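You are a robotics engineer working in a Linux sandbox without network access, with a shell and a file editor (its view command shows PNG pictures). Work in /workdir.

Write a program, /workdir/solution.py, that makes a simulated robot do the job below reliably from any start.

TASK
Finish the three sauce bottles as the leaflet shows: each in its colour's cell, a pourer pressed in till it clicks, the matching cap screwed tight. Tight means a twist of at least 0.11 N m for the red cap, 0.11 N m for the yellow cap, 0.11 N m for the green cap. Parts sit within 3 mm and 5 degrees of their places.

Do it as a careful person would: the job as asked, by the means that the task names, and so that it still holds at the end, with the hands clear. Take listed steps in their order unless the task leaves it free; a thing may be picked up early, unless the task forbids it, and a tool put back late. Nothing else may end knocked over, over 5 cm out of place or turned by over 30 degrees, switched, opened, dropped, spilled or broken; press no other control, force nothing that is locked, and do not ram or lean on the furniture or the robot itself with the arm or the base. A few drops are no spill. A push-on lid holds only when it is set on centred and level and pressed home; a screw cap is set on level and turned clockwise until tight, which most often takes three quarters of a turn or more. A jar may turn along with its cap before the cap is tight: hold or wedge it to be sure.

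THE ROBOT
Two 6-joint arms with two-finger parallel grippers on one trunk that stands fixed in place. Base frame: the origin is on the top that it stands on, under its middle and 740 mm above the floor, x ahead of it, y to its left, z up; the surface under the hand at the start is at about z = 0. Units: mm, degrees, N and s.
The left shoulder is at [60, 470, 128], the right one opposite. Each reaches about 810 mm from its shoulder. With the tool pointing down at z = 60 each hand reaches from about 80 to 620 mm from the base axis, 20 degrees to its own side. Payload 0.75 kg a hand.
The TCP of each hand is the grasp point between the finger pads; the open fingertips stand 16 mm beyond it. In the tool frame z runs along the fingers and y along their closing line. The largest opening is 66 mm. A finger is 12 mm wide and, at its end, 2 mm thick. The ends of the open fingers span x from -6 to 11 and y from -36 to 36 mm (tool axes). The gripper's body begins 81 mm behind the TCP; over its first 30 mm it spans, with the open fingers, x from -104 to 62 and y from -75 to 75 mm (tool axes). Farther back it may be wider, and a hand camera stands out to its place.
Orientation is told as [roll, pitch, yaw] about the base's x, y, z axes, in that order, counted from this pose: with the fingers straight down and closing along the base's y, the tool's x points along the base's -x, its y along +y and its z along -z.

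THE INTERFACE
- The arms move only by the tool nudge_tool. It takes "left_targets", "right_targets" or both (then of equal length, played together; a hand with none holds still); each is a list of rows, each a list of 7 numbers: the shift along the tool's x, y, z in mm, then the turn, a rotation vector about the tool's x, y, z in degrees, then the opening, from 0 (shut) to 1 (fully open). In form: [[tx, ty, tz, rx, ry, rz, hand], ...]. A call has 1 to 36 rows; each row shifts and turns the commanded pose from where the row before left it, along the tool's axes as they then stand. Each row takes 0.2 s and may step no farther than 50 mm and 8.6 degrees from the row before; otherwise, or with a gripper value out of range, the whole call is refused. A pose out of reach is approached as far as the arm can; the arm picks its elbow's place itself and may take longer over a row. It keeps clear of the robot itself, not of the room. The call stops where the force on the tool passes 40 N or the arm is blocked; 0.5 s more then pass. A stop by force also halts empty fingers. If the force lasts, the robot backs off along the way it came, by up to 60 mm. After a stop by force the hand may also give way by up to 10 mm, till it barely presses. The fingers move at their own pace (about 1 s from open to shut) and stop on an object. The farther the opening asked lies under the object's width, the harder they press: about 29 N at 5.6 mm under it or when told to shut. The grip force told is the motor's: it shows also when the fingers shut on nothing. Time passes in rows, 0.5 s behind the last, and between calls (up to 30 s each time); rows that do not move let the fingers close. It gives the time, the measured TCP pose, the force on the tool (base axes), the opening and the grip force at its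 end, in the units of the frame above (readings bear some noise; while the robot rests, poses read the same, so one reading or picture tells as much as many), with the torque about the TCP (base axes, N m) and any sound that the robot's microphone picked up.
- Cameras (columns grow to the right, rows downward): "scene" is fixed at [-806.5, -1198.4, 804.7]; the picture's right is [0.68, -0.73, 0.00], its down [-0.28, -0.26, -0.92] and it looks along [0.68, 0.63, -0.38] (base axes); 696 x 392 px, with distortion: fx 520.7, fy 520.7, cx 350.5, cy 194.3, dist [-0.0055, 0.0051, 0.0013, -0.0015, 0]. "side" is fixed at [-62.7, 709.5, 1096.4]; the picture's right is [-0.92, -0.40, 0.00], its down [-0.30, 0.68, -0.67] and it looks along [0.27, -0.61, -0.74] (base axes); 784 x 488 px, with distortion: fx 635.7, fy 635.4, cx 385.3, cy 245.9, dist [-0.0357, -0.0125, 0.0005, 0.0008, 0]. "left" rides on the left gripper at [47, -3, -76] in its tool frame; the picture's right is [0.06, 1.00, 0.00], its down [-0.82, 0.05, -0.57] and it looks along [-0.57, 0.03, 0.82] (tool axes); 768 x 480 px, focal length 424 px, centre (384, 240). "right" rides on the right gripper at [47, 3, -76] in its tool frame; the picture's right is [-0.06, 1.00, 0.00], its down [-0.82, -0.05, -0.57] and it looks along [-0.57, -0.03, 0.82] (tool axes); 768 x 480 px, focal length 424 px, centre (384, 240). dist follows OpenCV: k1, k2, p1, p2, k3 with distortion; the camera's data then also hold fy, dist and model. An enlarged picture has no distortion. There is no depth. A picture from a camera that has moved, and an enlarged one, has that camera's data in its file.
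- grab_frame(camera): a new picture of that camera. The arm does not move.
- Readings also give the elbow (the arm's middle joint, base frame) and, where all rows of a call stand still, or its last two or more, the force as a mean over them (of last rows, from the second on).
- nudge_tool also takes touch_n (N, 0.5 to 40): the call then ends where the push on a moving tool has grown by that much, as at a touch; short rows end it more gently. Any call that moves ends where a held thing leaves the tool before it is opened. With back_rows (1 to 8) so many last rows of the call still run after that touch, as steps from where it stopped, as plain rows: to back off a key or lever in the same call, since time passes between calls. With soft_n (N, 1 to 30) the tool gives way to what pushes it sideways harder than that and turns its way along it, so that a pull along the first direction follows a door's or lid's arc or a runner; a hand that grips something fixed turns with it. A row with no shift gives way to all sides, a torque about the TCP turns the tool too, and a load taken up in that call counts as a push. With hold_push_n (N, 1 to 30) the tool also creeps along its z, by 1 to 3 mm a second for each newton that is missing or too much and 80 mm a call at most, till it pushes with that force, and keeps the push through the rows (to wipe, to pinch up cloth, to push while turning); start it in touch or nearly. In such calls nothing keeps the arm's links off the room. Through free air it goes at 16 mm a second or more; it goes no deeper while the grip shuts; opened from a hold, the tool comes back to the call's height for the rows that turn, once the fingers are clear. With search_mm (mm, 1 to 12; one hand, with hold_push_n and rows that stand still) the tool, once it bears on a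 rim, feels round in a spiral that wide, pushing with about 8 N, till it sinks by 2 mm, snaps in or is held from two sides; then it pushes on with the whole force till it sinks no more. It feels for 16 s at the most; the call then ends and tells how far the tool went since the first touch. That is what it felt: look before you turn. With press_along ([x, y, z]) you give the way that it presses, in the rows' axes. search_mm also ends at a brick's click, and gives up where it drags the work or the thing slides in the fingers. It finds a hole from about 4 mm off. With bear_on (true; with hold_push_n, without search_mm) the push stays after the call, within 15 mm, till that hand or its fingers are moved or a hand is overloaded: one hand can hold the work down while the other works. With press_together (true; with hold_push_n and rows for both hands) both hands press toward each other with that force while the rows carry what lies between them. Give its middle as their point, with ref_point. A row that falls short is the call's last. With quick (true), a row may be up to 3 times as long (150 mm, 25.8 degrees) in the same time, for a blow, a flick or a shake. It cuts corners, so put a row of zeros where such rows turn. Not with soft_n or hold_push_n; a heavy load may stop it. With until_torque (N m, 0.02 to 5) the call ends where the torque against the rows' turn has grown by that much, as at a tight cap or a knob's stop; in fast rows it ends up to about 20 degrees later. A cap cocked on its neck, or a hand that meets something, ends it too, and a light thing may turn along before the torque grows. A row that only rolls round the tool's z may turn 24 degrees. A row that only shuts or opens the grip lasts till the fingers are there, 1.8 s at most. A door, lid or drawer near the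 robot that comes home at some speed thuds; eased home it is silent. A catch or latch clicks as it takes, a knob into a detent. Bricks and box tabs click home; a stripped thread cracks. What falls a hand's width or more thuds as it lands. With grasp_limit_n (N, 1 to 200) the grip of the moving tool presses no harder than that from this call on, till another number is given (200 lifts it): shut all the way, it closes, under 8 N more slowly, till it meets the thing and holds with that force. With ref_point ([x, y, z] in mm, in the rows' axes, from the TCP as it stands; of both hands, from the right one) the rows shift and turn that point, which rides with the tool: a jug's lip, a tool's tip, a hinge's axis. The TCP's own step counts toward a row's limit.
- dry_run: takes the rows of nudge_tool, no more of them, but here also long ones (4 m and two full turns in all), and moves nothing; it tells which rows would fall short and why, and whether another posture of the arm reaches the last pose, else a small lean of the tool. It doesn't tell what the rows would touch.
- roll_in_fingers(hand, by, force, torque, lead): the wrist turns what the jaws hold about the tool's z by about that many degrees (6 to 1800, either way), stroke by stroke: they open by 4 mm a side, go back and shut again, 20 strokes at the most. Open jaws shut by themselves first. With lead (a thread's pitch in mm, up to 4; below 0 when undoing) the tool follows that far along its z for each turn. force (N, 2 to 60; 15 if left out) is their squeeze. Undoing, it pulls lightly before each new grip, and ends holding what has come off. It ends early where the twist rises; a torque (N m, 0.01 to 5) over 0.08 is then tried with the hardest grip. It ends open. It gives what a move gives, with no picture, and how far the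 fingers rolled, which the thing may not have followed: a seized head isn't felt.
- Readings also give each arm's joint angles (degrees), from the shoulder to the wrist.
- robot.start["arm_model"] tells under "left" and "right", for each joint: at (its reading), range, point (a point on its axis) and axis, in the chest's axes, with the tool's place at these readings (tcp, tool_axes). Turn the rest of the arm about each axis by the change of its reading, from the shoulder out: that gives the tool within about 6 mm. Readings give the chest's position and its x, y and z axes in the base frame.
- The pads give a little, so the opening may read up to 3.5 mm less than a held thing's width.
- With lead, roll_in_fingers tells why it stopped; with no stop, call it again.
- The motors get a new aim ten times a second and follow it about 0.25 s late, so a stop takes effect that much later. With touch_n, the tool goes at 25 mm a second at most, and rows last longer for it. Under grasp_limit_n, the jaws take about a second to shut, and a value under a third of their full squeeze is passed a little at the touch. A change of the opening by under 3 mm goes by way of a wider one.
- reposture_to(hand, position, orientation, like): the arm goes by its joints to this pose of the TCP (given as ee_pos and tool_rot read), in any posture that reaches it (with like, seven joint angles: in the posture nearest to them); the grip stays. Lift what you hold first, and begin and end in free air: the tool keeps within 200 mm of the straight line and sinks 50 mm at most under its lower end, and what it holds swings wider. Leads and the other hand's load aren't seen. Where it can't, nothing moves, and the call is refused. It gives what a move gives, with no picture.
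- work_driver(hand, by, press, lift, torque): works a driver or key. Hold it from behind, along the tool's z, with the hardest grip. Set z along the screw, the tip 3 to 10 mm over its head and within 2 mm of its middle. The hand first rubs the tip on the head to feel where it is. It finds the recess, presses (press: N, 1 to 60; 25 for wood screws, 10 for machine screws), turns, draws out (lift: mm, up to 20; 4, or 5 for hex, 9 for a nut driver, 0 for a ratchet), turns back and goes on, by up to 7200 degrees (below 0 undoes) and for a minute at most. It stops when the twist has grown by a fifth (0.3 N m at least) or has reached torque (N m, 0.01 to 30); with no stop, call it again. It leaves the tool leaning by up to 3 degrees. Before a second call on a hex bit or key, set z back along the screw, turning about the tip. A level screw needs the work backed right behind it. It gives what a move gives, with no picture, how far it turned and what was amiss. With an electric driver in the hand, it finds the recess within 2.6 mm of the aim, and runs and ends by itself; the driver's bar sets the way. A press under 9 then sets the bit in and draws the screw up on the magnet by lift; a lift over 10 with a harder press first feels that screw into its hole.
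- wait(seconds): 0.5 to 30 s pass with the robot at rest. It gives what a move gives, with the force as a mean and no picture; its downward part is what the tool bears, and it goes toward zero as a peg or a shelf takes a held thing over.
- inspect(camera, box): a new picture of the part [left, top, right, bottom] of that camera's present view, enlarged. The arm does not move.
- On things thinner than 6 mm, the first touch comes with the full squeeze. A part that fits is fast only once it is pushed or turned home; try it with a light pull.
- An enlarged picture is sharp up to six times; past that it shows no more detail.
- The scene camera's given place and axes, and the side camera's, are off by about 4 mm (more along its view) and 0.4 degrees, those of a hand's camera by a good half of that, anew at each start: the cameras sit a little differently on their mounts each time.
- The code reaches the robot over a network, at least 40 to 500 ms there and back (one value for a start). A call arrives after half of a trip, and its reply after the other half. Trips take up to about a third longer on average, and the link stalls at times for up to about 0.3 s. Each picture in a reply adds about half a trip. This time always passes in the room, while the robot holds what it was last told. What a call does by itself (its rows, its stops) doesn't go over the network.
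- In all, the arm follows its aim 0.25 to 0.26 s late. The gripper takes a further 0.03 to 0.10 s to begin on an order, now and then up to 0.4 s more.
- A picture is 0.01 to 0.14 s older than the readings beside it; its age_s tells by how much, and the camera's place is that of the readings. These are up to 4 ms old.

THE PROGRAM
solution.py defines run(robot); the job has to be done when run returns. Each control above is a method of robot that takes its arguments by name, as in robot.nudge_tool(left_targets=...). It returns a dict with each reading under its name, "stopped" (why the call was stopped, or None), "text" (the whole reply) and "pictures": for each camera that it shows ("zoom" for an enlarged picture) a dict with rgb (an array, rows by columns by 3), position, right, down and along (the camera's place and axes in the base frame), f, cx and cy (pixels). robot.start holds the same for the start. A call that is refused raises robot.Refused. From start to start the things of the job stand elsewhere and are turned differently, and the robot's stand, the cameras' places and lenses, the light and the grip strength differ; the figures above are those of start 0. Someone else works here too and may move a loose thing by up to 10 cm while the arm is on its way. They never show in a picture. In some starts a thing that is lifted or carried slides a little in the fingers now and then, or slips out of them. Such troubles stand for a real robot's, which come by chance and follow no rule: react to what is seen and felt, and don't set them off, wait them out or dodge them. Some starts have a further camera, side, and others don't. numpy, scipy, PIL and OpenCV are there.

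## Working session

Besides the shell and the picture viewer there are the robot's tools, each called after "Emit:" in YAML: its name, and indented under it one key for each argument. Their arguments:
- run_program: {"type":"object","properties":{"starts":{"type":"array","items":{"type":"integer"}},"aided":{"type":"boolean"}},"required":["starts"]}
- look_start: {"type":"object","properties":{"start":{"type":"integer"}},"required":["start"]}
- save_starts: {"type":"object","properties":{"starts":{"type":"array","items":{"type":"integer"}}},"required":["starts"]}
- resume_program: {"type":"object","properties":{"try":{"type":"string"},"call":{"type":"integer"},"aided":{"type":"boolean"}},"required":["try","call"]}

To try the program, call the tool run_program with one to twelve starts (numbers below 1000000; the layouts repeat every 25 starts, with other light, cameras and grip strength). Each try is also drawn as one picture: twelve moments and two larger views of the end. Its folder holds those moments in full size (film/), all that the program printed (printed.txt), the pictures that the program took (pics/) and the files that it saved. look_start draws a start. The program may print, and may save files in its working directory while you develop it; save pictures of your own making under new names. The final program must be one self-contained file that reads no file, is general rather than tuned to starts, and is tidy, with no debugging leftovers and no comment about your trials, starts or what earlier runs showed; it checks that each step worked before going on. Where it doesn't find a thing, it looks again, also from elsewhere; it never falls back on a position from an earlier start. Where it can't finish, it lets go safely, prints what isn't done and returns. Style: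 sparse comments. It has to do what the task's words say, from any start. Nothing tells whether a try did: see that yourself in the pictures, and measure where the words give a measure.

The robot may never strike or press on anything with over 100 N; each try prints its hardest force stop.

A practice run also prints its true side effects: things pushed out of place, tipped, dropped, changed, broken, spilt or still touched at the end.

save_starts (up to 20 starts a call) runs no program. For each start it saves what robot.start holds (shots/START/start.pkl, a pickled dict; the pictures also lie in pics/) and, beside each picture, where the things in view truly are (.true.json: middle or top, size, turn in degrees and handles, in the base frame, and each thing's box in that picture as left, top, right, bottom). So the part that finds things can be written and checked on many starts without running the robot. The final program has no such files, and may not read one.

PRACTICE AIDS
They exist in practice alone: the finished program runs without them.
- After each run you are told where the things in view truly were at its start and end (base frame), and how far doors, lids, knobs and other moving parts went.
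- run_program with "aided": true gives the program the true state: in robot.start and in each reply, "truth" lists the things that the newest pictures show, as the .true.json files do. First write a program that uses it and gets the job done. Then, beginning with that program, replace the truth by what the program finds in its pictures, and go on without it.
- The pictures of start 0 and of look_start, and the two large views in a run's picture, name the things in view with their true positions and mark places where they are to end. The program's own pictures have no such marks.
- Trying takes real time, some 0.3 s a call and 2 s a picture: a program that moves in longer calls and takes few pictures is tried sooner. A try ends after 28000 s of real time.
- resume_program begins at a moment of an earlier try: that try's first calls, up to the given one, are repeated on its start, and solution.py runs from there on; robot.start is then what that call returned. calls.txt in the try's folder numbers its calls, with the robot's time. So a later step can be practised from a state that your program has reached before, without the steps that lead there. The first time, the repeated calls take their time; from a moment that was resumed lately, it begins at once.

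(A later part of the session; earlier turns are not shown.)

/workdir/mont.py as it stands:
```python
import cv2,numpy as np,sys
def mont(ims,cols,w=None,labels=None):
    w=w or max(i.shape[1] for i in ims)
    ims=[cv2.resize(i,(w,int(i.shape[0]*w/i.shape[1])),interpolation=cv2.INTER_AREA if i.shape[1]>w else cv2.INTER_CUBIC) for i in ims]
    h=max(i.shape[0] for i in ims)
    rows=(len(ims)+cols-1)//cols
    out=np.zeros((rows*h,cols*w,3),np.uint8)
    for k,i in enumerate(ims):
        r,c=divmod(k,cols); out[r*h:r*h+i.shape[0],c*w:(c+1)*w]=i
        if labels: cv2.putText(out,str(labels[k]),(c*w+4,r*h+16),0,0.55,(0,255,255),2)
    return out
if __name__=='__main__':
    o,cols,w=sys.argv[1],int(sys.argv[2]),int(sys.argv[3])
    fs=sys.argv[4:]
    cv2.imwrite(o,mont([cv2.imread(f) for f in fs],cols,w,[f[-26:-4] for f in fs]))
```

```bash
cd /workdir && grep -v truth runs/011_start20/out.txt | sed -n '/< *next_part/,$p' | cut -c1-200 | head -70; grep -v truth runs/011_start4/out.txt | sed -n '/< *next_part/,$p' | grep -v ' \. [lr] ' | cut -c1-180 | head -190
```

```text
  57   128 < next_part [green bottle[186. 251.  56.] t0 3] 
  57   128 > finish green bottle[186. 251.  56.] t0 3
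  57   128 > advance green bottle[186. 251.  56.] t0 3
  57   128 < choose [left hold(slant 0 w 42 [ 3.5  0.  68.7]) T[188.  247.7  68.6] z[   0.   -0. -100.]] 
  57   128 > examine left green bottle[186. 251.  56.] t0
  57   128 > park right
  58   145     . l 7 [194.6 264.2 216. ] g 65.8 F [  3.6 -10.8   1.7] tz 0.0 q6 -53.6
  59   145 > park right
  60   149     . l 14 [207.9 189.7 197.2] g 65.8 F [-3.6 10.8 -5.2] tz -0.01 q6 -138.3
  61   149 > park right
  62   152     . l 9 [255.4 236.4 200.1] g 65.8 F [-7.4  8.1 -4.7] tz -0.07 q6 -98.4
  63   152    best green bottle ('0.52', array([ 0.1, -0.5, -0.2, -0.3, -0.5, -0.1]), 'T[186.3 250.2  -0.3] z[ -1.   1. 100.]')
  63   152 < examine [v59 v61 v63] 
  63   152 < choose [left hold(slant 0 w 42 [ 3.5  0.  68.7]) T[187.4 247.6  68.4] z[   1.   -1. -100.]] 
  63   152 > take left green bottle[186. 250.  56.] t0 hold(slant 0 w 42 [ 3.5  0.  68.7]) T[187.4 247.6  68.4] z[   1.   -1. -100.] [v59 v61 v63]
  63   152 > park right
  64   156     . l 14 [188.4 256.7 148.6] g 59.9 F [ 5.6 -9.7  1.9] tz -0.03 q6 1.7
  65   156    caddy left  added [-0.  -0.4  0.1  0.   0.  -0. ]
  65   156    fit  green bottle 4 share 0.50 last 0.47 [ 0.1  0.1  0.8  0.6  0.4 -0.1]
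  66   159     . l 7 [190.2 256.5 139.2] g 59.9 F [0.8 0.6 5.2] tz 0.04 q6 1.0
  66   159    settle True 1 [0.1 1.2 0.1 0.1 0.1 0.4]
  67   163     . l 15 [189.7 254.7  70.2] g 59.9 F [0.5 0.2 5.3] tz 0.02 q6 1.1
  68   165     . l 3 [189.6 254.9  69. ] g 41.5 F [ 0.1 -1.8 10.2] tz -0.04 q6 1.1
  69   167     . l 7 [189.7 254.6  97.6] g 41.5 F [  1.5  -1.6 -10.4] tz 0.01 q6 1.3
  70   167    fit held green bottle 1 share 0.50 last 0.53 [-0.4  0.2 -2.  -0.1 -0.5  0.2]
  70   167    fit held green bottle 1 share 0.39 last 0.42 [-8.4 -0.1 -3.   0.  -5.7  0.1]
  70   167    hold T[ 3.3  0.2 68.7] z[   1.   -0. -100.]
  70   167 > enter left 3 T[278.4  -5.9  81. ] z[  -0.    1. -100.]
  70   167 > line_up left 3 T[278.4  -5.9  81. ] z[  -0.    1. -100.]
  70   167 > park right
  71   171     . l 12 [288.2 -22.8 177.9] g 41.5 F [-1.4  1.8 -0.1] tz -0.02 q6 -24.2
  72   171    fit held green bottle 1 share 0.49 last 0.52 [ 0.1 -0.1 -0.   0.1  0.  -0. ]
  72   171    fit held green bottle 1 share 0.41 last 0.43 [-8.  -0.1 -0.4  0.  -4.7  0.1]
  72   171    hold T[ 3.4  0.1 68.7] z[   1.   -0. -100.]
  72   171 > park right
  73   172     . l 2 [282.1  -5.1 133.2] g 41.5 F [ 3.7 -9.  -6. ] tz 0.0 q6 -23.4
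  74   172    fit held green bottle 1 share 0.52 last 0.55 [ 0.2 -0.   0.1  0.   0.2  0. ]
  74   172    fit held green bottle 1 share 0.35 last 0.37 [-8.1 -0.2 -0.6  0.1 -4.9 -0.1]
  74   172    hold T[ 3.6  0.1 68.8] z[   0.    0. -100.]
  74   172 !  line_up TROUBLE its place is not where it was
  74   172 !  enter TROUBLE its place is not where it was
  74   172 !  advance TROUBLE its place is not where it was
  74   172 !  finish TROUBLE its place is not where it was
  74   172 CRASH Traceback (most recent call last):
  File "solution.py", line 1915, in run
    try: _run0(_Robot(robot))
         ~~~~~^^^^^^^^^^^^^^^
  File "solution.py", line 1810, in run
    Job(robot).work()
    ~~~~~~~~~~~~~~~^^
  File "solution.py", line 1803, in work
    self.finish(part, colour)
    ~~~~~~~~~~~^^^^^^^^^^^^^^
  File "solution.py", line 1858, in g
    try: r=f(self,*a,**k)
           ~^^^^^^^^^^^^^
  File "solution.py", line 1786, in finish
    if self.advance(part, colour):
       ~~~~~~~~~~~~^^^^^^^^^^^^^^
  File "solution.py", line 1858, in g
    try: r=f(self,*a,**k)
           ~^^^^^^^^^^^^^
  File "solution.py", line 1774, in advance
    felt = self.fasten(arm, colour, self.enter(arm, colour, tool))
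                                    ~~~~~~~~~~^^^^^^^^^^^^^^^^^^^
  File "solution.py", line 1858, in g
    try: r=f(self,*a,**k)
           ~^^^^^^^^^^^^^
  File "solution.py", line 1682, in enter
    tool = self.line_up(arm, colour, tool)
  55   111 < next_part [red bottle[346. 138.  57.] t0 1] 
  55   111 > finish red bottle[346. 138.  57.] t0 1
  55   111 > advance red bottle[346. 138.  57.] t0 1
  55   111 < choose [left hold(slant 0 w 42 [ 3.5  0.  68.7]) T[349.2 136.8  69.5] z[   0.   -0. -100.]] 
  55   111 > examine left red bottle[346. 138.  57.] t0
  55   111 > park right
  57   134    caddy left  local [ 0.1  0.   0.1 -0.1 -0.   0. ]
  57   134 > park right
  59   137    caddy left  added [-0.1  0.2 -0.2  0.  -0.   0. ]
  59   137 > park right
  61   141    caddy left  local [-1.1 -0.7 -1.8  0.  -0.2 -0. ]
  61   141    best red bottle ('0.55', array([-0.3, -0.4, -0.7, -0.1,  0. , -0.4]), 'T[346.  138.1   0.1] z[ -0.   0. 100.]')
  61   141 < examine [v57 v59 v61] 
  61   141 < choose [left hold(slant 0 w 42 [ 3.5  0.  68.7]) T[348.9 136.5  68.8] z[   0.   -0. -100.]] 
  61   141 > take left red bottle[346. 138.  56.] t0 hold(slant 0 w 42 [ 3.5  0.  68.7]) T[348.9 136.5  68.8] z[   0.   -0. -100.] [v57 v59 v61]
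  61   141 > park right
  63   146    caddy left  local [-0.2 -0.2 -0.1 -0.   0.   0. ]
  63   146    fit  red bottle 4 share 0.51 last 0.33 [ 0.1 -0.1 -0.   0.  -0.   0.1]
  64   148    settle True 1 [ 0.2  0.1 -0.7  0.1  0.1  0.2]
  68   155    fit held red bottle 1 share 0.33 last 0.34 [-0.3  0.1 -0.3 -0.1 -0.  -0.1]
  68   155    fit held red bottle 1 share 0.42 last 0.44 [ 0.1 -0.1 -2.   0.1 -0.1  0.1]
  68   155    hold T[ 3.1  0.1 68.7] z[   0.   -0. -100.]
  68   155 > enter left 1 T[330.9  11.   81. ] z[  -0.   -0. -100.]
  68   155 > line_up left 1 T[330.9  11.   81. ] z[  -0.   -0. -100.]
  68   155 > park right
  70   158    fit held red bottle 1 share 0.45 last 0.47 [ 0.4 -0.4 -1.6  0.4 -0.1 -0. ]
  70   158    fit held red bottle 1 share 0.33 last 0.35 [-9.   0.2 -2.7  0.  -6.2 -0.1]
  70   158    hold T[ 3.5 -0.2 67.1] z[   0.    0. -100.]
  70   158    caddy left  local [ 0.2  0.2 -0.2  0.1 -0.  -0.1]
  70   158 < sight_place T[330.1  14.1  12.2] z[ -0.  -0. 100.] 
  70   158 > park right
  72   159    fit held red bottle 1 share 0.47 last 0.49 [-0.1  0.  -0.1 -0.  -0.1 -0.1]
  72   159    fit held red bottle 1 share 0.47 last 0.49 [-0.1  0.  -0.1 -0.  -0.1 -0.1]
  72   159    hold T[ 3.4 -0.2 67. ] z[   0.    0. -100.]
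  72   159    caddy left  local [-0.   0.1 -0.2  0.1 -0.  -0. ]
  72   159 < sight_place T[329.9  14.   12.2] z[ -0.  -0. 100.] 
  74   163    settle True 2 [ 0.5  0.   0.1 -0.2  0.1  0.1]
  75   163    fit held red bottle 1 share 0.52 last 0.55 [-0. -0.  0.  0. -0. -0.]
  75   163    fit held red bottle 1 share 0.34 last 0.35 [-5.9  0.1 -1.4 -0.1 -4.7 -0.4]
  75   163    hold T[ 3.4 -0.2 67. ] z[   0.    0. -100.]
  75   163 < line_up T[330.9  10.5  79.1] z[   0.    1. -100.] 
  76   166 < lower 24.96 
  76   166 < enter T[330.9  10.5  79.1] z[   0.    1. -100.] 
  76   166 > fasten left 1 T[330.9  10.5  79.1] z[   0.    1. -100.]
  77   168 < lower 0.23 
  77   168 > let_go left
  80   174 < fasten True 
  80   174 > check left red bottle[330.  14.  68.] t0 1
  80   174 > park right
  82   175    caddy left  added [-0.1 -0.  -0.2 -0.  -0.  -0. ]
  82   175 > park right
  84   180    caddy left  added [-0.   0.  -0.5  0.1 -0.1 -0. ]
  84   180 > park right
  87   190    caddy left  added [-0.   0.1 -0.   0.   0.1  0. ]
  87   190    fit  red bottle 3 share 0.49 last 0.45 [ 0.6 -0.1  0.3  0.  -0.1 -0.1]
  87   190    fit  red bottle 3 share 0.49 last 0.45 [ 0.7 -0.1 -5.5  0.  -0.1 -0.2]
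  87   190    fit  red bottle 3 share 0.49 last 0.44 [  0.8  -0.1 -11.4   0.   -0.2  -0.1]
  87   190 < check [[-0.5  0.3  0.3 -0.   0.1 -0.1] [v82 v84 v87]] 
  87   190 < advance True cpu 4
  87   190 < finish True cpu 4
  87   190 < next_part [green bottle[157. 240.  56.] t0 3] 
  87   190 > finish green bottle[157. 240.  56.] t0 3
  87   190 > advance green bottle[157. 240.  56.] t0 3
  87   190 < choose [left hold(slant 0 w 42 [ 3.5  0.  68.7]) T[160.5 238.   69. ] z[   0.    0. -100.]] 
  87   190 > examine left green bottle[157. 240.  56.] t0
  87   190 > park right
  89   195 > park right
  91   198    caddy left  added [ 0.3 -0.4  0.1 -0.1 -0.1  0. ]
  91   198 > park right
  93   201    best green bottle ('0.57', array([ 0.1, -0.4,  0.3, -0.6, -0. , -0.1]), 'T[157.6 239.6   0.6] z[ -0.   1. 100.]')
  93   201 < examine [v89 v91 v93] 
  93   201 < choose [left hold(slant 0 w 42 [ 3.5  0.  68.7]) T[160.5 238.3  69.3] z[   0.   -1. -100.]] 
  93   201 > take left green bottle[158. 240.  57.] t0 hold(slant 0 w 42 [ 3.5  0.  68.7]) T[160.5 238.3  69.3] z[   0.   -1. -100.] [v89 v91 v93]
  93   201 > park right
  95   204    caddy left  local [ 0.1 -0.   0.4 -0.1 -0.   0. ]
  95   204    fit  green bottle 4 share 0.57 last 0.43 [ 0.1 -0.4 -0.3  0.1  0.2  0.2]
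  96   206    settle True 1 [-0.3 -0.2 -1.9  0.1  0.3  0.2]
 100   213    fit held green bottle 1 share 0.47 last 0.50 [-1.1 -0.3 -1.2  0.3 -1.   0. ]
 100   213    fit held green bottle 1 share 0.45 last 0.47 [-1.5 -0.3 -1.3  0.3 -1.4  0. ]
 100   213    hold T[ 3.1 -0.3 68.5] z[   2.    1. -100.]
 100   213 > enter left 3 T[188.4 -42.1  80.8] z[  -0.    2. -100.]
 100   213 > line_up left 3 T[188.4 -42.1  80.8] z[  -0.    2. -100.]
 100   213 > park right
 102   217    fit held green bottle 1 share 0.48 last 0.50 [ 0.7 -0.4  0.1  0.2  0.5 -0.3]
 102   217    fit held green bottle 1 share 0.48 last 0.50 [ 0.7 -0.3  0.1  0.2  0.5 -0.3]
 102   217    hold T[ 3.8 -0.7 68.6] z[   1.    1. -100.]
 102   217    caddy left  local [ 0.5  0.2  0.2  0.  -0.  -0. ]
 102   217 < sight_place T[187.5 -37.8  12.5] z[ -0.  -0. 100.] 
 102   217 > park right
 104   218    fit held green bottle 1 share 0.50 last 0.52 [ 0.   0.2  0.  -0.1  0.1  0. ]
 104   218    fit held green bottle 1 share 0.34 last 0.36 [-8.6  0.2 -0.6 -0.1 -5.2  0.2]
 104   218    hold T[ 3.8 -0.5 68.6] z[   1.    1. -100.]
 104   218    caddy left  local [ 0.3  0.  -0.2  0.   0.   0. ]
 104   218 < sight_place T[187.3 -38.   12.1] z[  0.  -0. 100.] 
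 109   228    settle False 5 [ 0.  -0.8 -1.3  0.1 -0.2 -0. ]
 110   228    fit held green bottle 1 share 0.57 last 0.60 [-0.1  0.3 -0.  -0.2 -0.1  0.2]
 110   228    fit held green bottle 1 share 0.35 last 0.37 [-6.7  0.  -0.4 -0.  -4.1 -0.2]
 110   228    hold T[ 3.7 -0.1 68.6] z[   1.    0. -100.]
 110   228    caddy left  local [ 0.3  0.1 -0.1  0.  -0.   0. ]
 110   228 < line_up T[188.8 -42.1  80.7] z[   0.    1. -100.] 
 111   230 < lower 24.39 
 111   230 < enter T[188.8 -42.1  80.7] z[   0.    1. -100.] 
 111   230 > fasten left 3 T[188.8 -42.1  80.7] z[   0.    1. -100.]
 112   233 < lower 0.49 
 112   233 > let_go left
 115   238 < fasten True 
 115   238 > check left green bottle[188. -39.  69.] t0 3
 115   238 > park right
 117   239    caddy left  added [ 0.   0.2 -0.2  0.  -0.   0. ]
 117   239 > park right
 119   244    caddy left  added [ 0.3 -0.6  0.4 -0.  -0.1 -0. ]
 119   244 > park right
 121   252    caddy left  added [ 0.3  0.1 -0.1  0.  -0.  -0. ]
 121   252    fit  green bottle 3 share 0.44 last 0.39 [ 0.4  1.4 -0.4  0.8 -0.1  0.2]
 121   252    fit  green bottle 3 share 0.43 last 0.37 [ 0.4  1.4 -6.1  0.7 -0.1  0.3]
 121   252    fit  green bottle 3 share 0.43 last 0.39 [  0.5   1.5 -11.8   0.7  -0.    0.2]
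 121   252 < check [[-0.9 -1.2 -0.4 -0.7  0.4  0.2] [v117 v119 v121]] 
 121   252 < advance True cpu 3
 121   252 < finish True cpu 3
 121   252 < next_part [yellow bottle[249. 338.  67.] t0 2] 
 121   252 > finish yellow bottle[249. 338.  67.] t0 2
 121   252 > advance yellow bottle[249. 338.  67.] t0 2
 121   252 < choose [left hold(slant 0 w 42 [ 3.5  0.  68.7]) T[251.2 334.7  79.2] z[  -1.   -0. -100.]] 
 121   252 > examine left yellow bottle[249. 338.  67.] t0
 121   252 > park right
 123   257 > park right
 125   260 > park right
 127   264    best yellow bottle ('0.68', array([ 0.7,  0.4,  0.3,  0.1, -0.5, -0.1]), 'T[249.8 338.   10.8] z[ -0.   0. 100.]')
 127   264 < examine [v123 v125 v127] 
 127   264 < choose [left hold(slant 0 w 42 [ 3.5  0.  68.7]) T[251.3 335.   79.5] z[   0.   -0. -100.]] 
 127   264 > take left yellow bottle[250. 338.  67.] t0 hold(slant 0 w 42 [ 3.5  0.  68.7]) T[251.3 335.   79.5] z[   0.   -0. -100.] [v123 v125 v127]
 127   264 > park right
 129   268    caddy left  local [-0.1 -0.   0.1 -0.1  0.   0. ]
 129   268    fit  yellow bottle 4 share 0.68 last 0.64 [-0.2 -0.2 -0.4  0.   0.1 -0. ]
 130   271    settle True 1 [-0.2  0.3 -1.7  0.4  0.2  0.2]
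 134   278    fit held yellow bottle 1 share 0.66 last 0.69 [-0.5  0.1 -0.4 -0.1 -0.3 -0.1]
 134   278    fit held yellow bottle 1 share 0.66 last 0.69 [-0.5  0.1 -0.5 -0.1 -0.3 -0. ]
 134   278    hold T[ 2.5  0.1 69.2] z[   1.   -0. -100.]
 134   278 > enter left 2 T[261.2 -11.1  81.5] z[  -0.   -0. -100.]
 134   278 > line_up left 2 T[261.2 -11.1  81.5] z[  -0.   -0. -100.]
 134   278 > park right
 136   282    fit held yellow bottle 1 share 0.45 last 0.47 [-0.   0.1  0.1 -0.2  0.1  0.1]
 136   282    fit held yellow bottle 1 share 0.48 last 0.50 [ 0.   0.1  0.1 -0.1  0.1  0. ]
 136   282    hold T[ 2.5  0.2 69.3] z[   0.   -0. -100.]
 136   282 > park right
 138   283    fit held yellow bottle 1 share 0.44 last 0.46 [-0.  -0.   0.   0.1 -0.  -0. ]
 138   283    fit held yellow bottle 1 share 0.43 last 0.45 [ 0.  -0.   0.   0.1 -0.  -0.1]
 138   283    hold T[ 2.5  0.2 69.3] z[   0.   -0. -100.]
 138   283    caddy left  local [-0.1  0.1 -0.1  0.   0.  -0. ]
 138   283 < sight_place T[258.5 -12.   12.2] z[  0.  -0. 100.] 
 139   285    settle True 1 [ 0.3 -0.1  0.8 -0.1 -0.2 -0.3]
 140   285    fit held yellow bottle 1 share 0.39 last 0.41 [-0.2 -0.  -0.1 -0.  -0.2 -0.1]
 140   285    fit held yellow bottle 1 share 0.35 last 0.36 [ 0.1  0.1 -1.8 -0.  -0.4 -0. ]
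 140   285    hold T[ 2.2  0.2 69.2] z[   1.   -0. -100.]
 140   285 < line_up T[261.  -11.2  81.5] z[  -0.   -0. -100.] 
 141   288 < lower 24.67 
 141   288 < enter T[261.  -11.2  81.5] z[  -0.   -0. -100.] 
 141   288 > fasten left 2 T[261.  -11.2  81.5] z[  -0.   -0. -100.]
 142   291 < lower 0.27 
 142   291 > let_go left
 145   296 < fasten True 
 145   296 > check left yellow bottle[259. -12.  69.] t0 2
 145   296 > park right
 147   298    caddy left  added [-0.2  0.2  0.   0.  -0.  -0. ]
 147   298 > park right
 149   300    caddy left  added [-0.2 -0.1 -0.1 -0.   0.1 -0. ]
 149   300 > park right
 151   305    caddy left  added [ 0.  -0.1  0.2  0.   0.   0. ]
 151   305    fit  yellow bottle 3 share 0.42 last 0.55 [ 0.3  1.3 -1.2  1.2 -0.4  0.6]
 151   305    fit  yellow bottle 3 share 0.44 last 0.57 [ 0.3  0.9 -6.8  0.9 -0.3  0.6]
 151   305    fit  yellow bottle 3 share 0.44 last 0.57 [  0.3   0.7 -12.4   0.7  -0.3   0.6]
 151   305 < check [[-0.5 -0.5 -0.4 -0.6  0.5  0.6] [v147 v149 v151]] 
 151   305 < advance True cpu 4
 151   305 < finish True cpu 4
 151   305 < next_part [white pourer[426. 113.  13.] t4 2] cpu 4
 151   305 > finish white pourer[426. 113.  13.] t4 2
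 151   305 > advance white pourer[426. 113.  13.] t4 2
 151   305 < choose [left hold(slant 0 w 13 [ 3.5  0.  27.5]) T[428.7 111.5  28.8] z[  -3.   -6. -100.]] 
 151   305 > examine left white pourer[426. 113.  13.] t4
 151   305 > park right
 153   311 > park right
 155   314    caddy left  local [-0.2  0.   0.1  0.   0.  -0. ]
 155   314 > park right
 157   318    caddy left  local [ 0.2 -0.1  0.1  0.   0.   0. ]
 157   318    best white pourer ('0.78', array([ 0.4,  0.7, -0.2,  3.4, -2.9, -2.9]), 'T[425.6 112.6   1.1] z[ -2.   0. 100.]')
 157   318 < examine [v153 v155 v157] 
 157   318 < choose [left hold(slant 0 w 13 [ 3.5  0.  27.5]) T[427.6 110.4  28.7] z[   2.   -0. -100.]] 
 157   318 > take left white pourer[425. 113.  13.] t1 hold(slant 0 w 13 [ 3.5  0.  27.5]) T[427.6 110.4  28.7] z[   2.   -0. -100.] [v153 v155 v157]
 157   318 > park right
 159   321    fit  white pourer 4 share 0.79 last 0.76 [-0.3  0.4  0.8  0.1  0.7  0.1]
```

```bash
cd /workdir && grep -v 'truth\|park' runs/011_start4/out.txt | sed -n '/^ 159/,$p' | cut -c1-180 | head -75; cd runs/011_start20; python3 ../../mont.py ../../v/a.jpg 2 768 z0070_held.jpg z0072_held.jpg z0074_held.jpg ../011_start4/z0070_held.jpg  ../011_start4/z0072_held.jpg ../011_start4/z0140_held.jpg; ls ../011_start4/*.jpg | tail -20
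```

```text
 159   321    fit  white pourer 4 share 0.79 last 0.76 [-0.3  0.4  0.8  0.1  0.7  0.1]
 160   323     . l 7 [430.1 114.8  50.8] g 26.3 F [ 0.2 -0.3  4.2] tz 0.02 q6 0.5
 160   323    settle True 1 [-0.5 -0.3 -1.3 -0.1 -0.1 -0.3]
 161   324     . l 5 [429.7 115.9  28. ] g 26.3 F [ 1.8 -2.9  5.1] tz 0.04 q6 0.5
 162   326     . l 3 [429.8 116.3  27.5] g 11.9 F [-3.2  1.8  4.5] tz 0.02 q6 0.7
 163   328     . l 7 [430.4 116.4  58.4] g 11.9 F [-1.8 -0.1 -8.1] tz -0.01 q6 0.6
 164   328    fit held white pourer 1 share 0.60 last 0.67 [ 0.7  0.  -0.5  0.   0.9  0. ]
 164   328    fit held white pourer 1 share 0.69 last 0.79 [ 1.3  0.  -1.9  0.   1.  -0. ]
 164   328    hold T[ 3.   0.  27.1] z[  -2.    0. -100.]
 164   328 > enter left 2 T[259.  -15.2 142.5] z[   1.   -2. -100.]
 164   328 > line_up left 2 T[259.  -15.2 142.5] z[   1.   -2. -100.]
 165   332     . l 13 [273.1 -34.6 217.9] g 11.9 F [-6.8 18.2 -7.9] tz -0.01 q6 -2.9
 166   332    fit held white pourer 1 share 0.62 last 0.71 [ 0.2  0.  -0.1 -0.   0.3  0. ]
 166   332    fit held white pourer 1 share 0.63 last 0.71 [ 0.3 -0.  -0.4 -0.   0.2  0. ]
 166   332    hold T[ 3.2  0.  27. ] z[  -2.    0. -100.]
 166   332    caddy left  local [ 0.4 -0.1 -0.   0.  -0.  -0.1]
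 166   332    fit  yellow bottle 1 share 0.30 last 0.36 [-0.2  0.8 -0.  -0.  -0.  -0.4]
 166   332 < sight_place T[258.3 -12.1 115.3] z[ -0.  -0. 100.] 
 167   333     . l 3 [266.9 -23.8 178.6] g 11.9 F [ 3.  -8.2 -1. ] tz 0.03 q6 -3.0
 168   333    fit held white pourer 1 share 0.68 last 0.77 [ 0.1 -0.  -0.1 -0.   0.1  0. ]
 168   333    fit held white pourer 1 share 0.68 last 0.77 [ 0.2 -0.  -0.4 -0.  -0.2  0. ]
 168   333    hold T[ 3.3  0.  26.9] z[  -2.    0. -100.]
 168   333    caddy left  local [ 0.1  0.3  0.4  0.  -0.  -0. ]
 168   333    fit  yellow bottle 2 share 0.42 last 0.46 [-0.1  0.5 -0.1  0.1  0.1 -0.2]
 168   333 < sight_place T[258.3 -12.2 115.7] z[ -0.  -0. 100.] 
 169   335     . l 7 [265.  -13.2 152.2] g 11.9 F [ 0.5 -4.7  5.8] tz 0.02 q6 -3.7
 170   337     . l 7 [263.8 -12.4 152.2] g 11.9 F [ 0.1 -3.6  6.3] tz 0.01 q6 -3.2
 170   337    settle True 2 [-0.2 -0.2 -0.1  0.1  0.1  0.1]
 171   337    fit held white pourer 1 share 0.55 last 0.62 [ 0.1 -0.1 -0.3 -0.   0.4  0. ]
 171   337    fit held white pourer 1 share 0.58 last 0.65 [ 0.5 -0.1 -1.2 -0.   0.2 -0. ]
 171   337    hold T[ 3.4 -0.  26.6] z[  -3.    0. -100.]
 171   337    caddy left  local [ 0.2 -0.1 -0.2  0.   0.   0. ]
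 171   337 < line_up T[259.1 -14.8 142.7] z[   1.   -2. -100.] 
 172   339     . l 6 [264.2 -12.  142.1] g 12.3 F [  6.9 -17.6  10.9] tz 0.03 q6 -3.3 >> None heard: snap
 172   339 < lower 1.78 
 172   339 < enter T[259.1 -14.8 142.7] z[   1.   -2. -100.] 
 172   339 > fasten left 2 T[259.1 -14.8 142.7] z[   1.   -2. -100.]
 172   339 > press left
 172   339 < press True 
 172   339 > let_go left
 173   340     . l 2 [264.3 -11.1 142. ] g 12.3 F [-3.9 11.6 -8.4] tz -0.01 q6 -3.3
 174   341     . l 2 [264.1 -12.1 143.4] g 26.1 F [-3.8  7.8 -6.3] tz 0.02 q6 -3.3
 175   343     . l 5 [264.6 -12.1 171.2] g 26.1 F [-7.9 20.5 -7. ] tz -0.03 q6 -3.3
 175   343 < fasten True 
 175   343 > check left white pourer[258. -12. 130.] t0 2
 176   344     . l 4 [254.9  13.  222.8] g 66.3 F [ 0.2  0.5 -7.5] tz -0.02 q6 -1.7
 177   344    caddy left  added [-0.  -0.1 -0.2 -0.  -0.1  0.1]
 178   350     . l 22 [299.8  -4.9 211.6] g 66.3 F [-3.4  4.8  0.6] tz -0.02 q6 -158.9
 179   350    caddy left  local [ 0.   0.3 -0.1 -0.   0.1 -0. ]
 180   358     . l 36 [236.4 -27.9 212.3] g 66.3 F [  6.8 -24.5   7.1] tz 0.08 q6 119.3
 181   360     . l 6 [226.9 -31.1 217.8] g 66.3 F [  3.4 -12.8   0.9] tz -0.12 q6 158.1
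 182   360    caddy left  added [ 0.2  0.2 -0.2  0.  -0.1 -0. ]
 182   360    fit  white pourer 3 share 0.21 last 0.13 [ 0.8  0.3  1.1 -0.8 -0.   0.1]
 182   360    fit  white pourer 3 share 0.19 last 0.11 [ 1.1  0.4 -4.5 -0.8 -0.9  0.3]
 182   360    fit  white pourer 3 share 0.21 last 0.15 [  0.5   0.2 -10.2  -0.9   0.3   0.9]
 182   360 > find_again white pourer[258. -12. 130.] t0 [258.6 -11.8  -0.2]
 183   364     . l 16 [230.2 436.7 278.6] g 66.3 F [ 7.2 -2.1  4.8] tz 0.04 q6 10.6
 184   367     . r 11 [243.3 -91.7 227.8] g 66.0 F [ -6.4 -10.4  -5.2] tz 0.11 q6 49.7
 185   367    caddy right  added [ 0.5 -0.2 -0.4  0.   0.  -0. ]
 186   369     . r 6 [171.2  32.  231.8] g 66.0 F [ -5.6 -24.7 -11.6] tz 0.06 q6 102.2
 187   369    caddy right  added [-0.4 -0.3 -0.1  0.  -0.  -0. ]
 188   372     . r 10 [252.4  22.7 250.9] g 66.0 F [ 9.9 24.3 10. ] tz 0.04 q6 151.7
 189   372    caddy right  added [-0.2 -0.4  0.   0.  -0.  -0. ]
 190   380     . r 34 [342.9 -38.1 237.2] g 66.0 F [-12.9 -18.2 -10.7] tz 0.02 q6 -97.9
 191   380    caddy right  local [-0.3  0.1 -0.2  0.   0.   0. ]
 191   380 > find white pourer
 191   380 > survey
 192   391     . r 22 [ 233.3 -430.1  277.7] g 66.0 F [8.1 3.3 7.6] tz 0.02 q6 13.9
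 193   392     . l 3 [179.6 473.2 291.9] g 66.3 F [ 7.1 -1.8  6.1] tz -0.01 q6 -1.6
 195   396     . l 17 [395.9 474.8 289.2] g 66.3 F [-12.4  -3.6  -8.5] tz 0.1 q6 109.9
 197   398     . l 7 [285.5 356.6 291.3] g 66.3 F [ 9.3 -4.2  7.5] tz 0.0 q6 115.4
 199   401     . l 7 [266.2 155.1 285. ] g 66.3 F [-9.4  9.9 -9.1] tz 0.13 q6 130.8
 201   405     . l 17 [ 89.2 275.1 291.1] g 66.3 F [ 1.8 -7.5  8.3] tz 0.03 q6 45.0
 202   405    caddy left NEW PLACE added 
 203   408     . l 10 [292.6 303.7 269.6] g 66.3 F [-10.8   5.3  -7.8] tz 0.06 q6 -64.8
../011_start4/z0102_held.jpg
../011_start4/z0104_held.jpg
../011_start4/z0110_held.jpg
../011_start4/z0121_bottle.jpg
../011_start4/z0127_best.jpg
../011_start4/z0129_bottle.jpg
../011_start4/z0134_held.jpg
../011_start4/z0136_held.jpg
../011_start4/z0138_held.jpg
../011_start4/z0140_held.jpg
../011_start4/z0151_bottle.jpg
../011_start4/z0157_best.jpg
../011_start4/z0159_pourer.jpg
../011_start4/z0164_held.jpg
../011_start4/z0166_bottle.jpg
../011_start4/z0166_held.jpg
../011_start4/z0168_bottle.jpg
../011_start4/z0168_held.jpg
../011_start4/z0171_held.jpg
../011_start4/z0182_pourer.jpg
```

View /workdir/v/a.jpg

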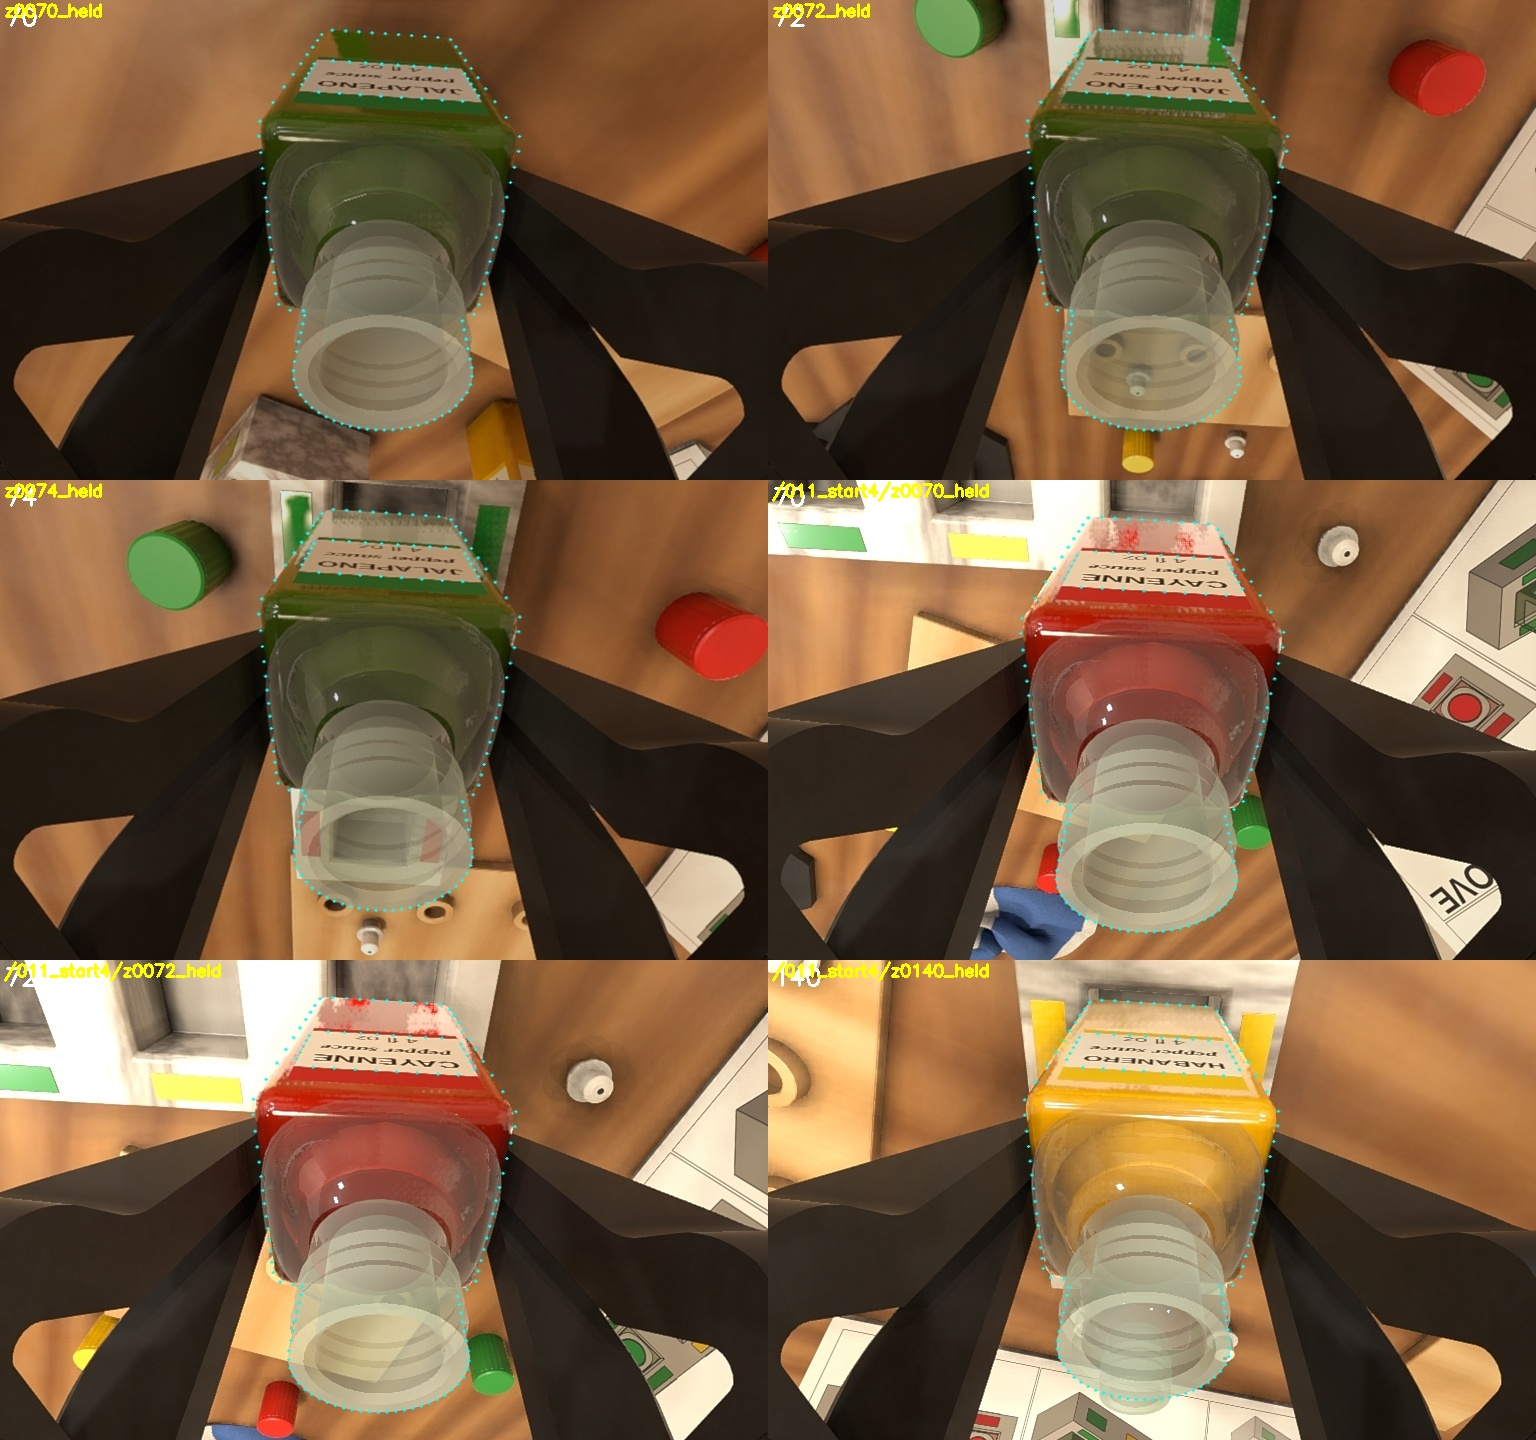

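```bash
cd /workdir/runs/011_start4; python3 - <<'E'
import cv2,numpy as np
a=cv2.imread('z0182_pourer.jpg'); ims=[cv2.resize(a[60:400,768*k+200:768*k+570],(512,470)) for k in range(3)]
b=[cv2.resize(cv2.imread(f)[:,-768:],(512,320)) for f in('z0166_bottle.jpg','z0168_bottle.jpg','z0171_held.jpg')]
c=[cv2.resize(cv2.imread(f)[:,-768:],(512,320)) for f in('pics/202_left.png','z0159_pourer.jpg','z0151_bottle.jpg')]
cv2.imwrite('../../v/a.jpg',np.vstack([np.hstack(ims),np.hstack(b),np.hstack(c)]))
E
grep 'caddy' out.txt | sed -n '1,22p;/^ 202/,$p'
```

```text
   0     0       truth marble caddy [261.0, -10.0, 23.0] -159.0 0
   9    18    caddy left NEW PLACE added 
  11    25    caddy left  added [ 4.4 -0.1  1.2  0.2 -0.2  0.2]
  13    30    caddy left  added [-1.5  1.2 -2.4  0.2  0.3  0. ]
  15    33    caddy left  local [ 0.7 -1.1 -0.3  0.  -0.1 -0. ]
  17    37    caddy left  added [ 0.3 -1.5 -0.6  0.1 -0.  -0. ]
  19    39    caddy left  local [-0.4  0.1 -0.5  0.1 -0.1 -0.1]
  28    56    caddy right  local [13.5  3.4 -2.5 -0.3 -0.7 -1.5]
  32    62    caddy right  added [ 3.2 12.   0.6  1.4 -0.5 -1.3]
  36    70    caddy right  added [ 2.   2.1 -3.8 -0.6 -0.1  0.1]
  38    74    caddy right  added [ 4.9  3.2  1.6  0.   0.1 -0.1]
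  40    78    caddy right  added [ 0.3 -0.6 -0.2 -0.  -0.1 -0.1]
  42    85    caddy right  added [-0.1  0.4  0.1  0.1  0.1  0. ]
  44    86    caddy right  added [-0.1 -0.6  0.1  0.1 -0.1 -0.1]
  46    91    caddy right  added [-1.1 -0.6 -0.5  0.1 -0.2  0. ]
  49    98    caddy left  added [ 1.   1.  -0.   0.  -0.   0.1]
  51   102    caddy left  added [0.1 0.2 0.3 0.  0.  0. ]
  53   108    caddy left  added [-0.1  0.1  0.1  0.  -0.  -0. ]
  55   111    caddy left  added [-0.1 -0.  -0.1  0.  -0.   0. ]
  57   134    caddy left  local [ 0.1  0.   0.1 -0.1 -0.   0. ]
  59   137    caddy left  added [-0.1  0.2 -0.2  0.  -0.   0. ]
  61   141    caddy left  local [-1.1 -0.7 -1.8  0.  -0.2 -0. ]
 202   405    caddy left NEW PLACE added 
 204   408    caddy left  added [-3.  -1.6  0.5 -0.  -0.  -0.3]
 206   410    caddy left  local [-0.3 -0.4  0.2  0.  -0.   0.1]
 210   417    caddy left  local [-1.  -0.7  0.4 -0.1  0.2 -0.3]
 219   430    caddy right  local [-0.5 -1.   0.1  0.   0.  -0. ]
 221   434    caddy right  added [-1.5 -0.7 -0.3  0.1  0.1 -0. ]
 223   439    caddy right  local [-0.2 -0.  -0.  -0.   0.1  0.1]
 225   442    caddy right  added [ 0.1 -0.   0.  -0.   0.  -0. ]
 227   446    caddy right  local [ 0.  -0.   0.7  0.   0.1 -0. ]
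 229   449    caddy right NEW PLACE added 
    self.find_again(part, caddy[:3, 3])[ WARN:0@0.049] global loadsave.cpp:275 findDecoder imread_('pics/202_left.png'): can't open/read file: check file path/integrity
Traceback (most recent call last):
  File "<stdin>", line 4, in <module>
TypeError: 'NoneType' object is not subscriptable
```

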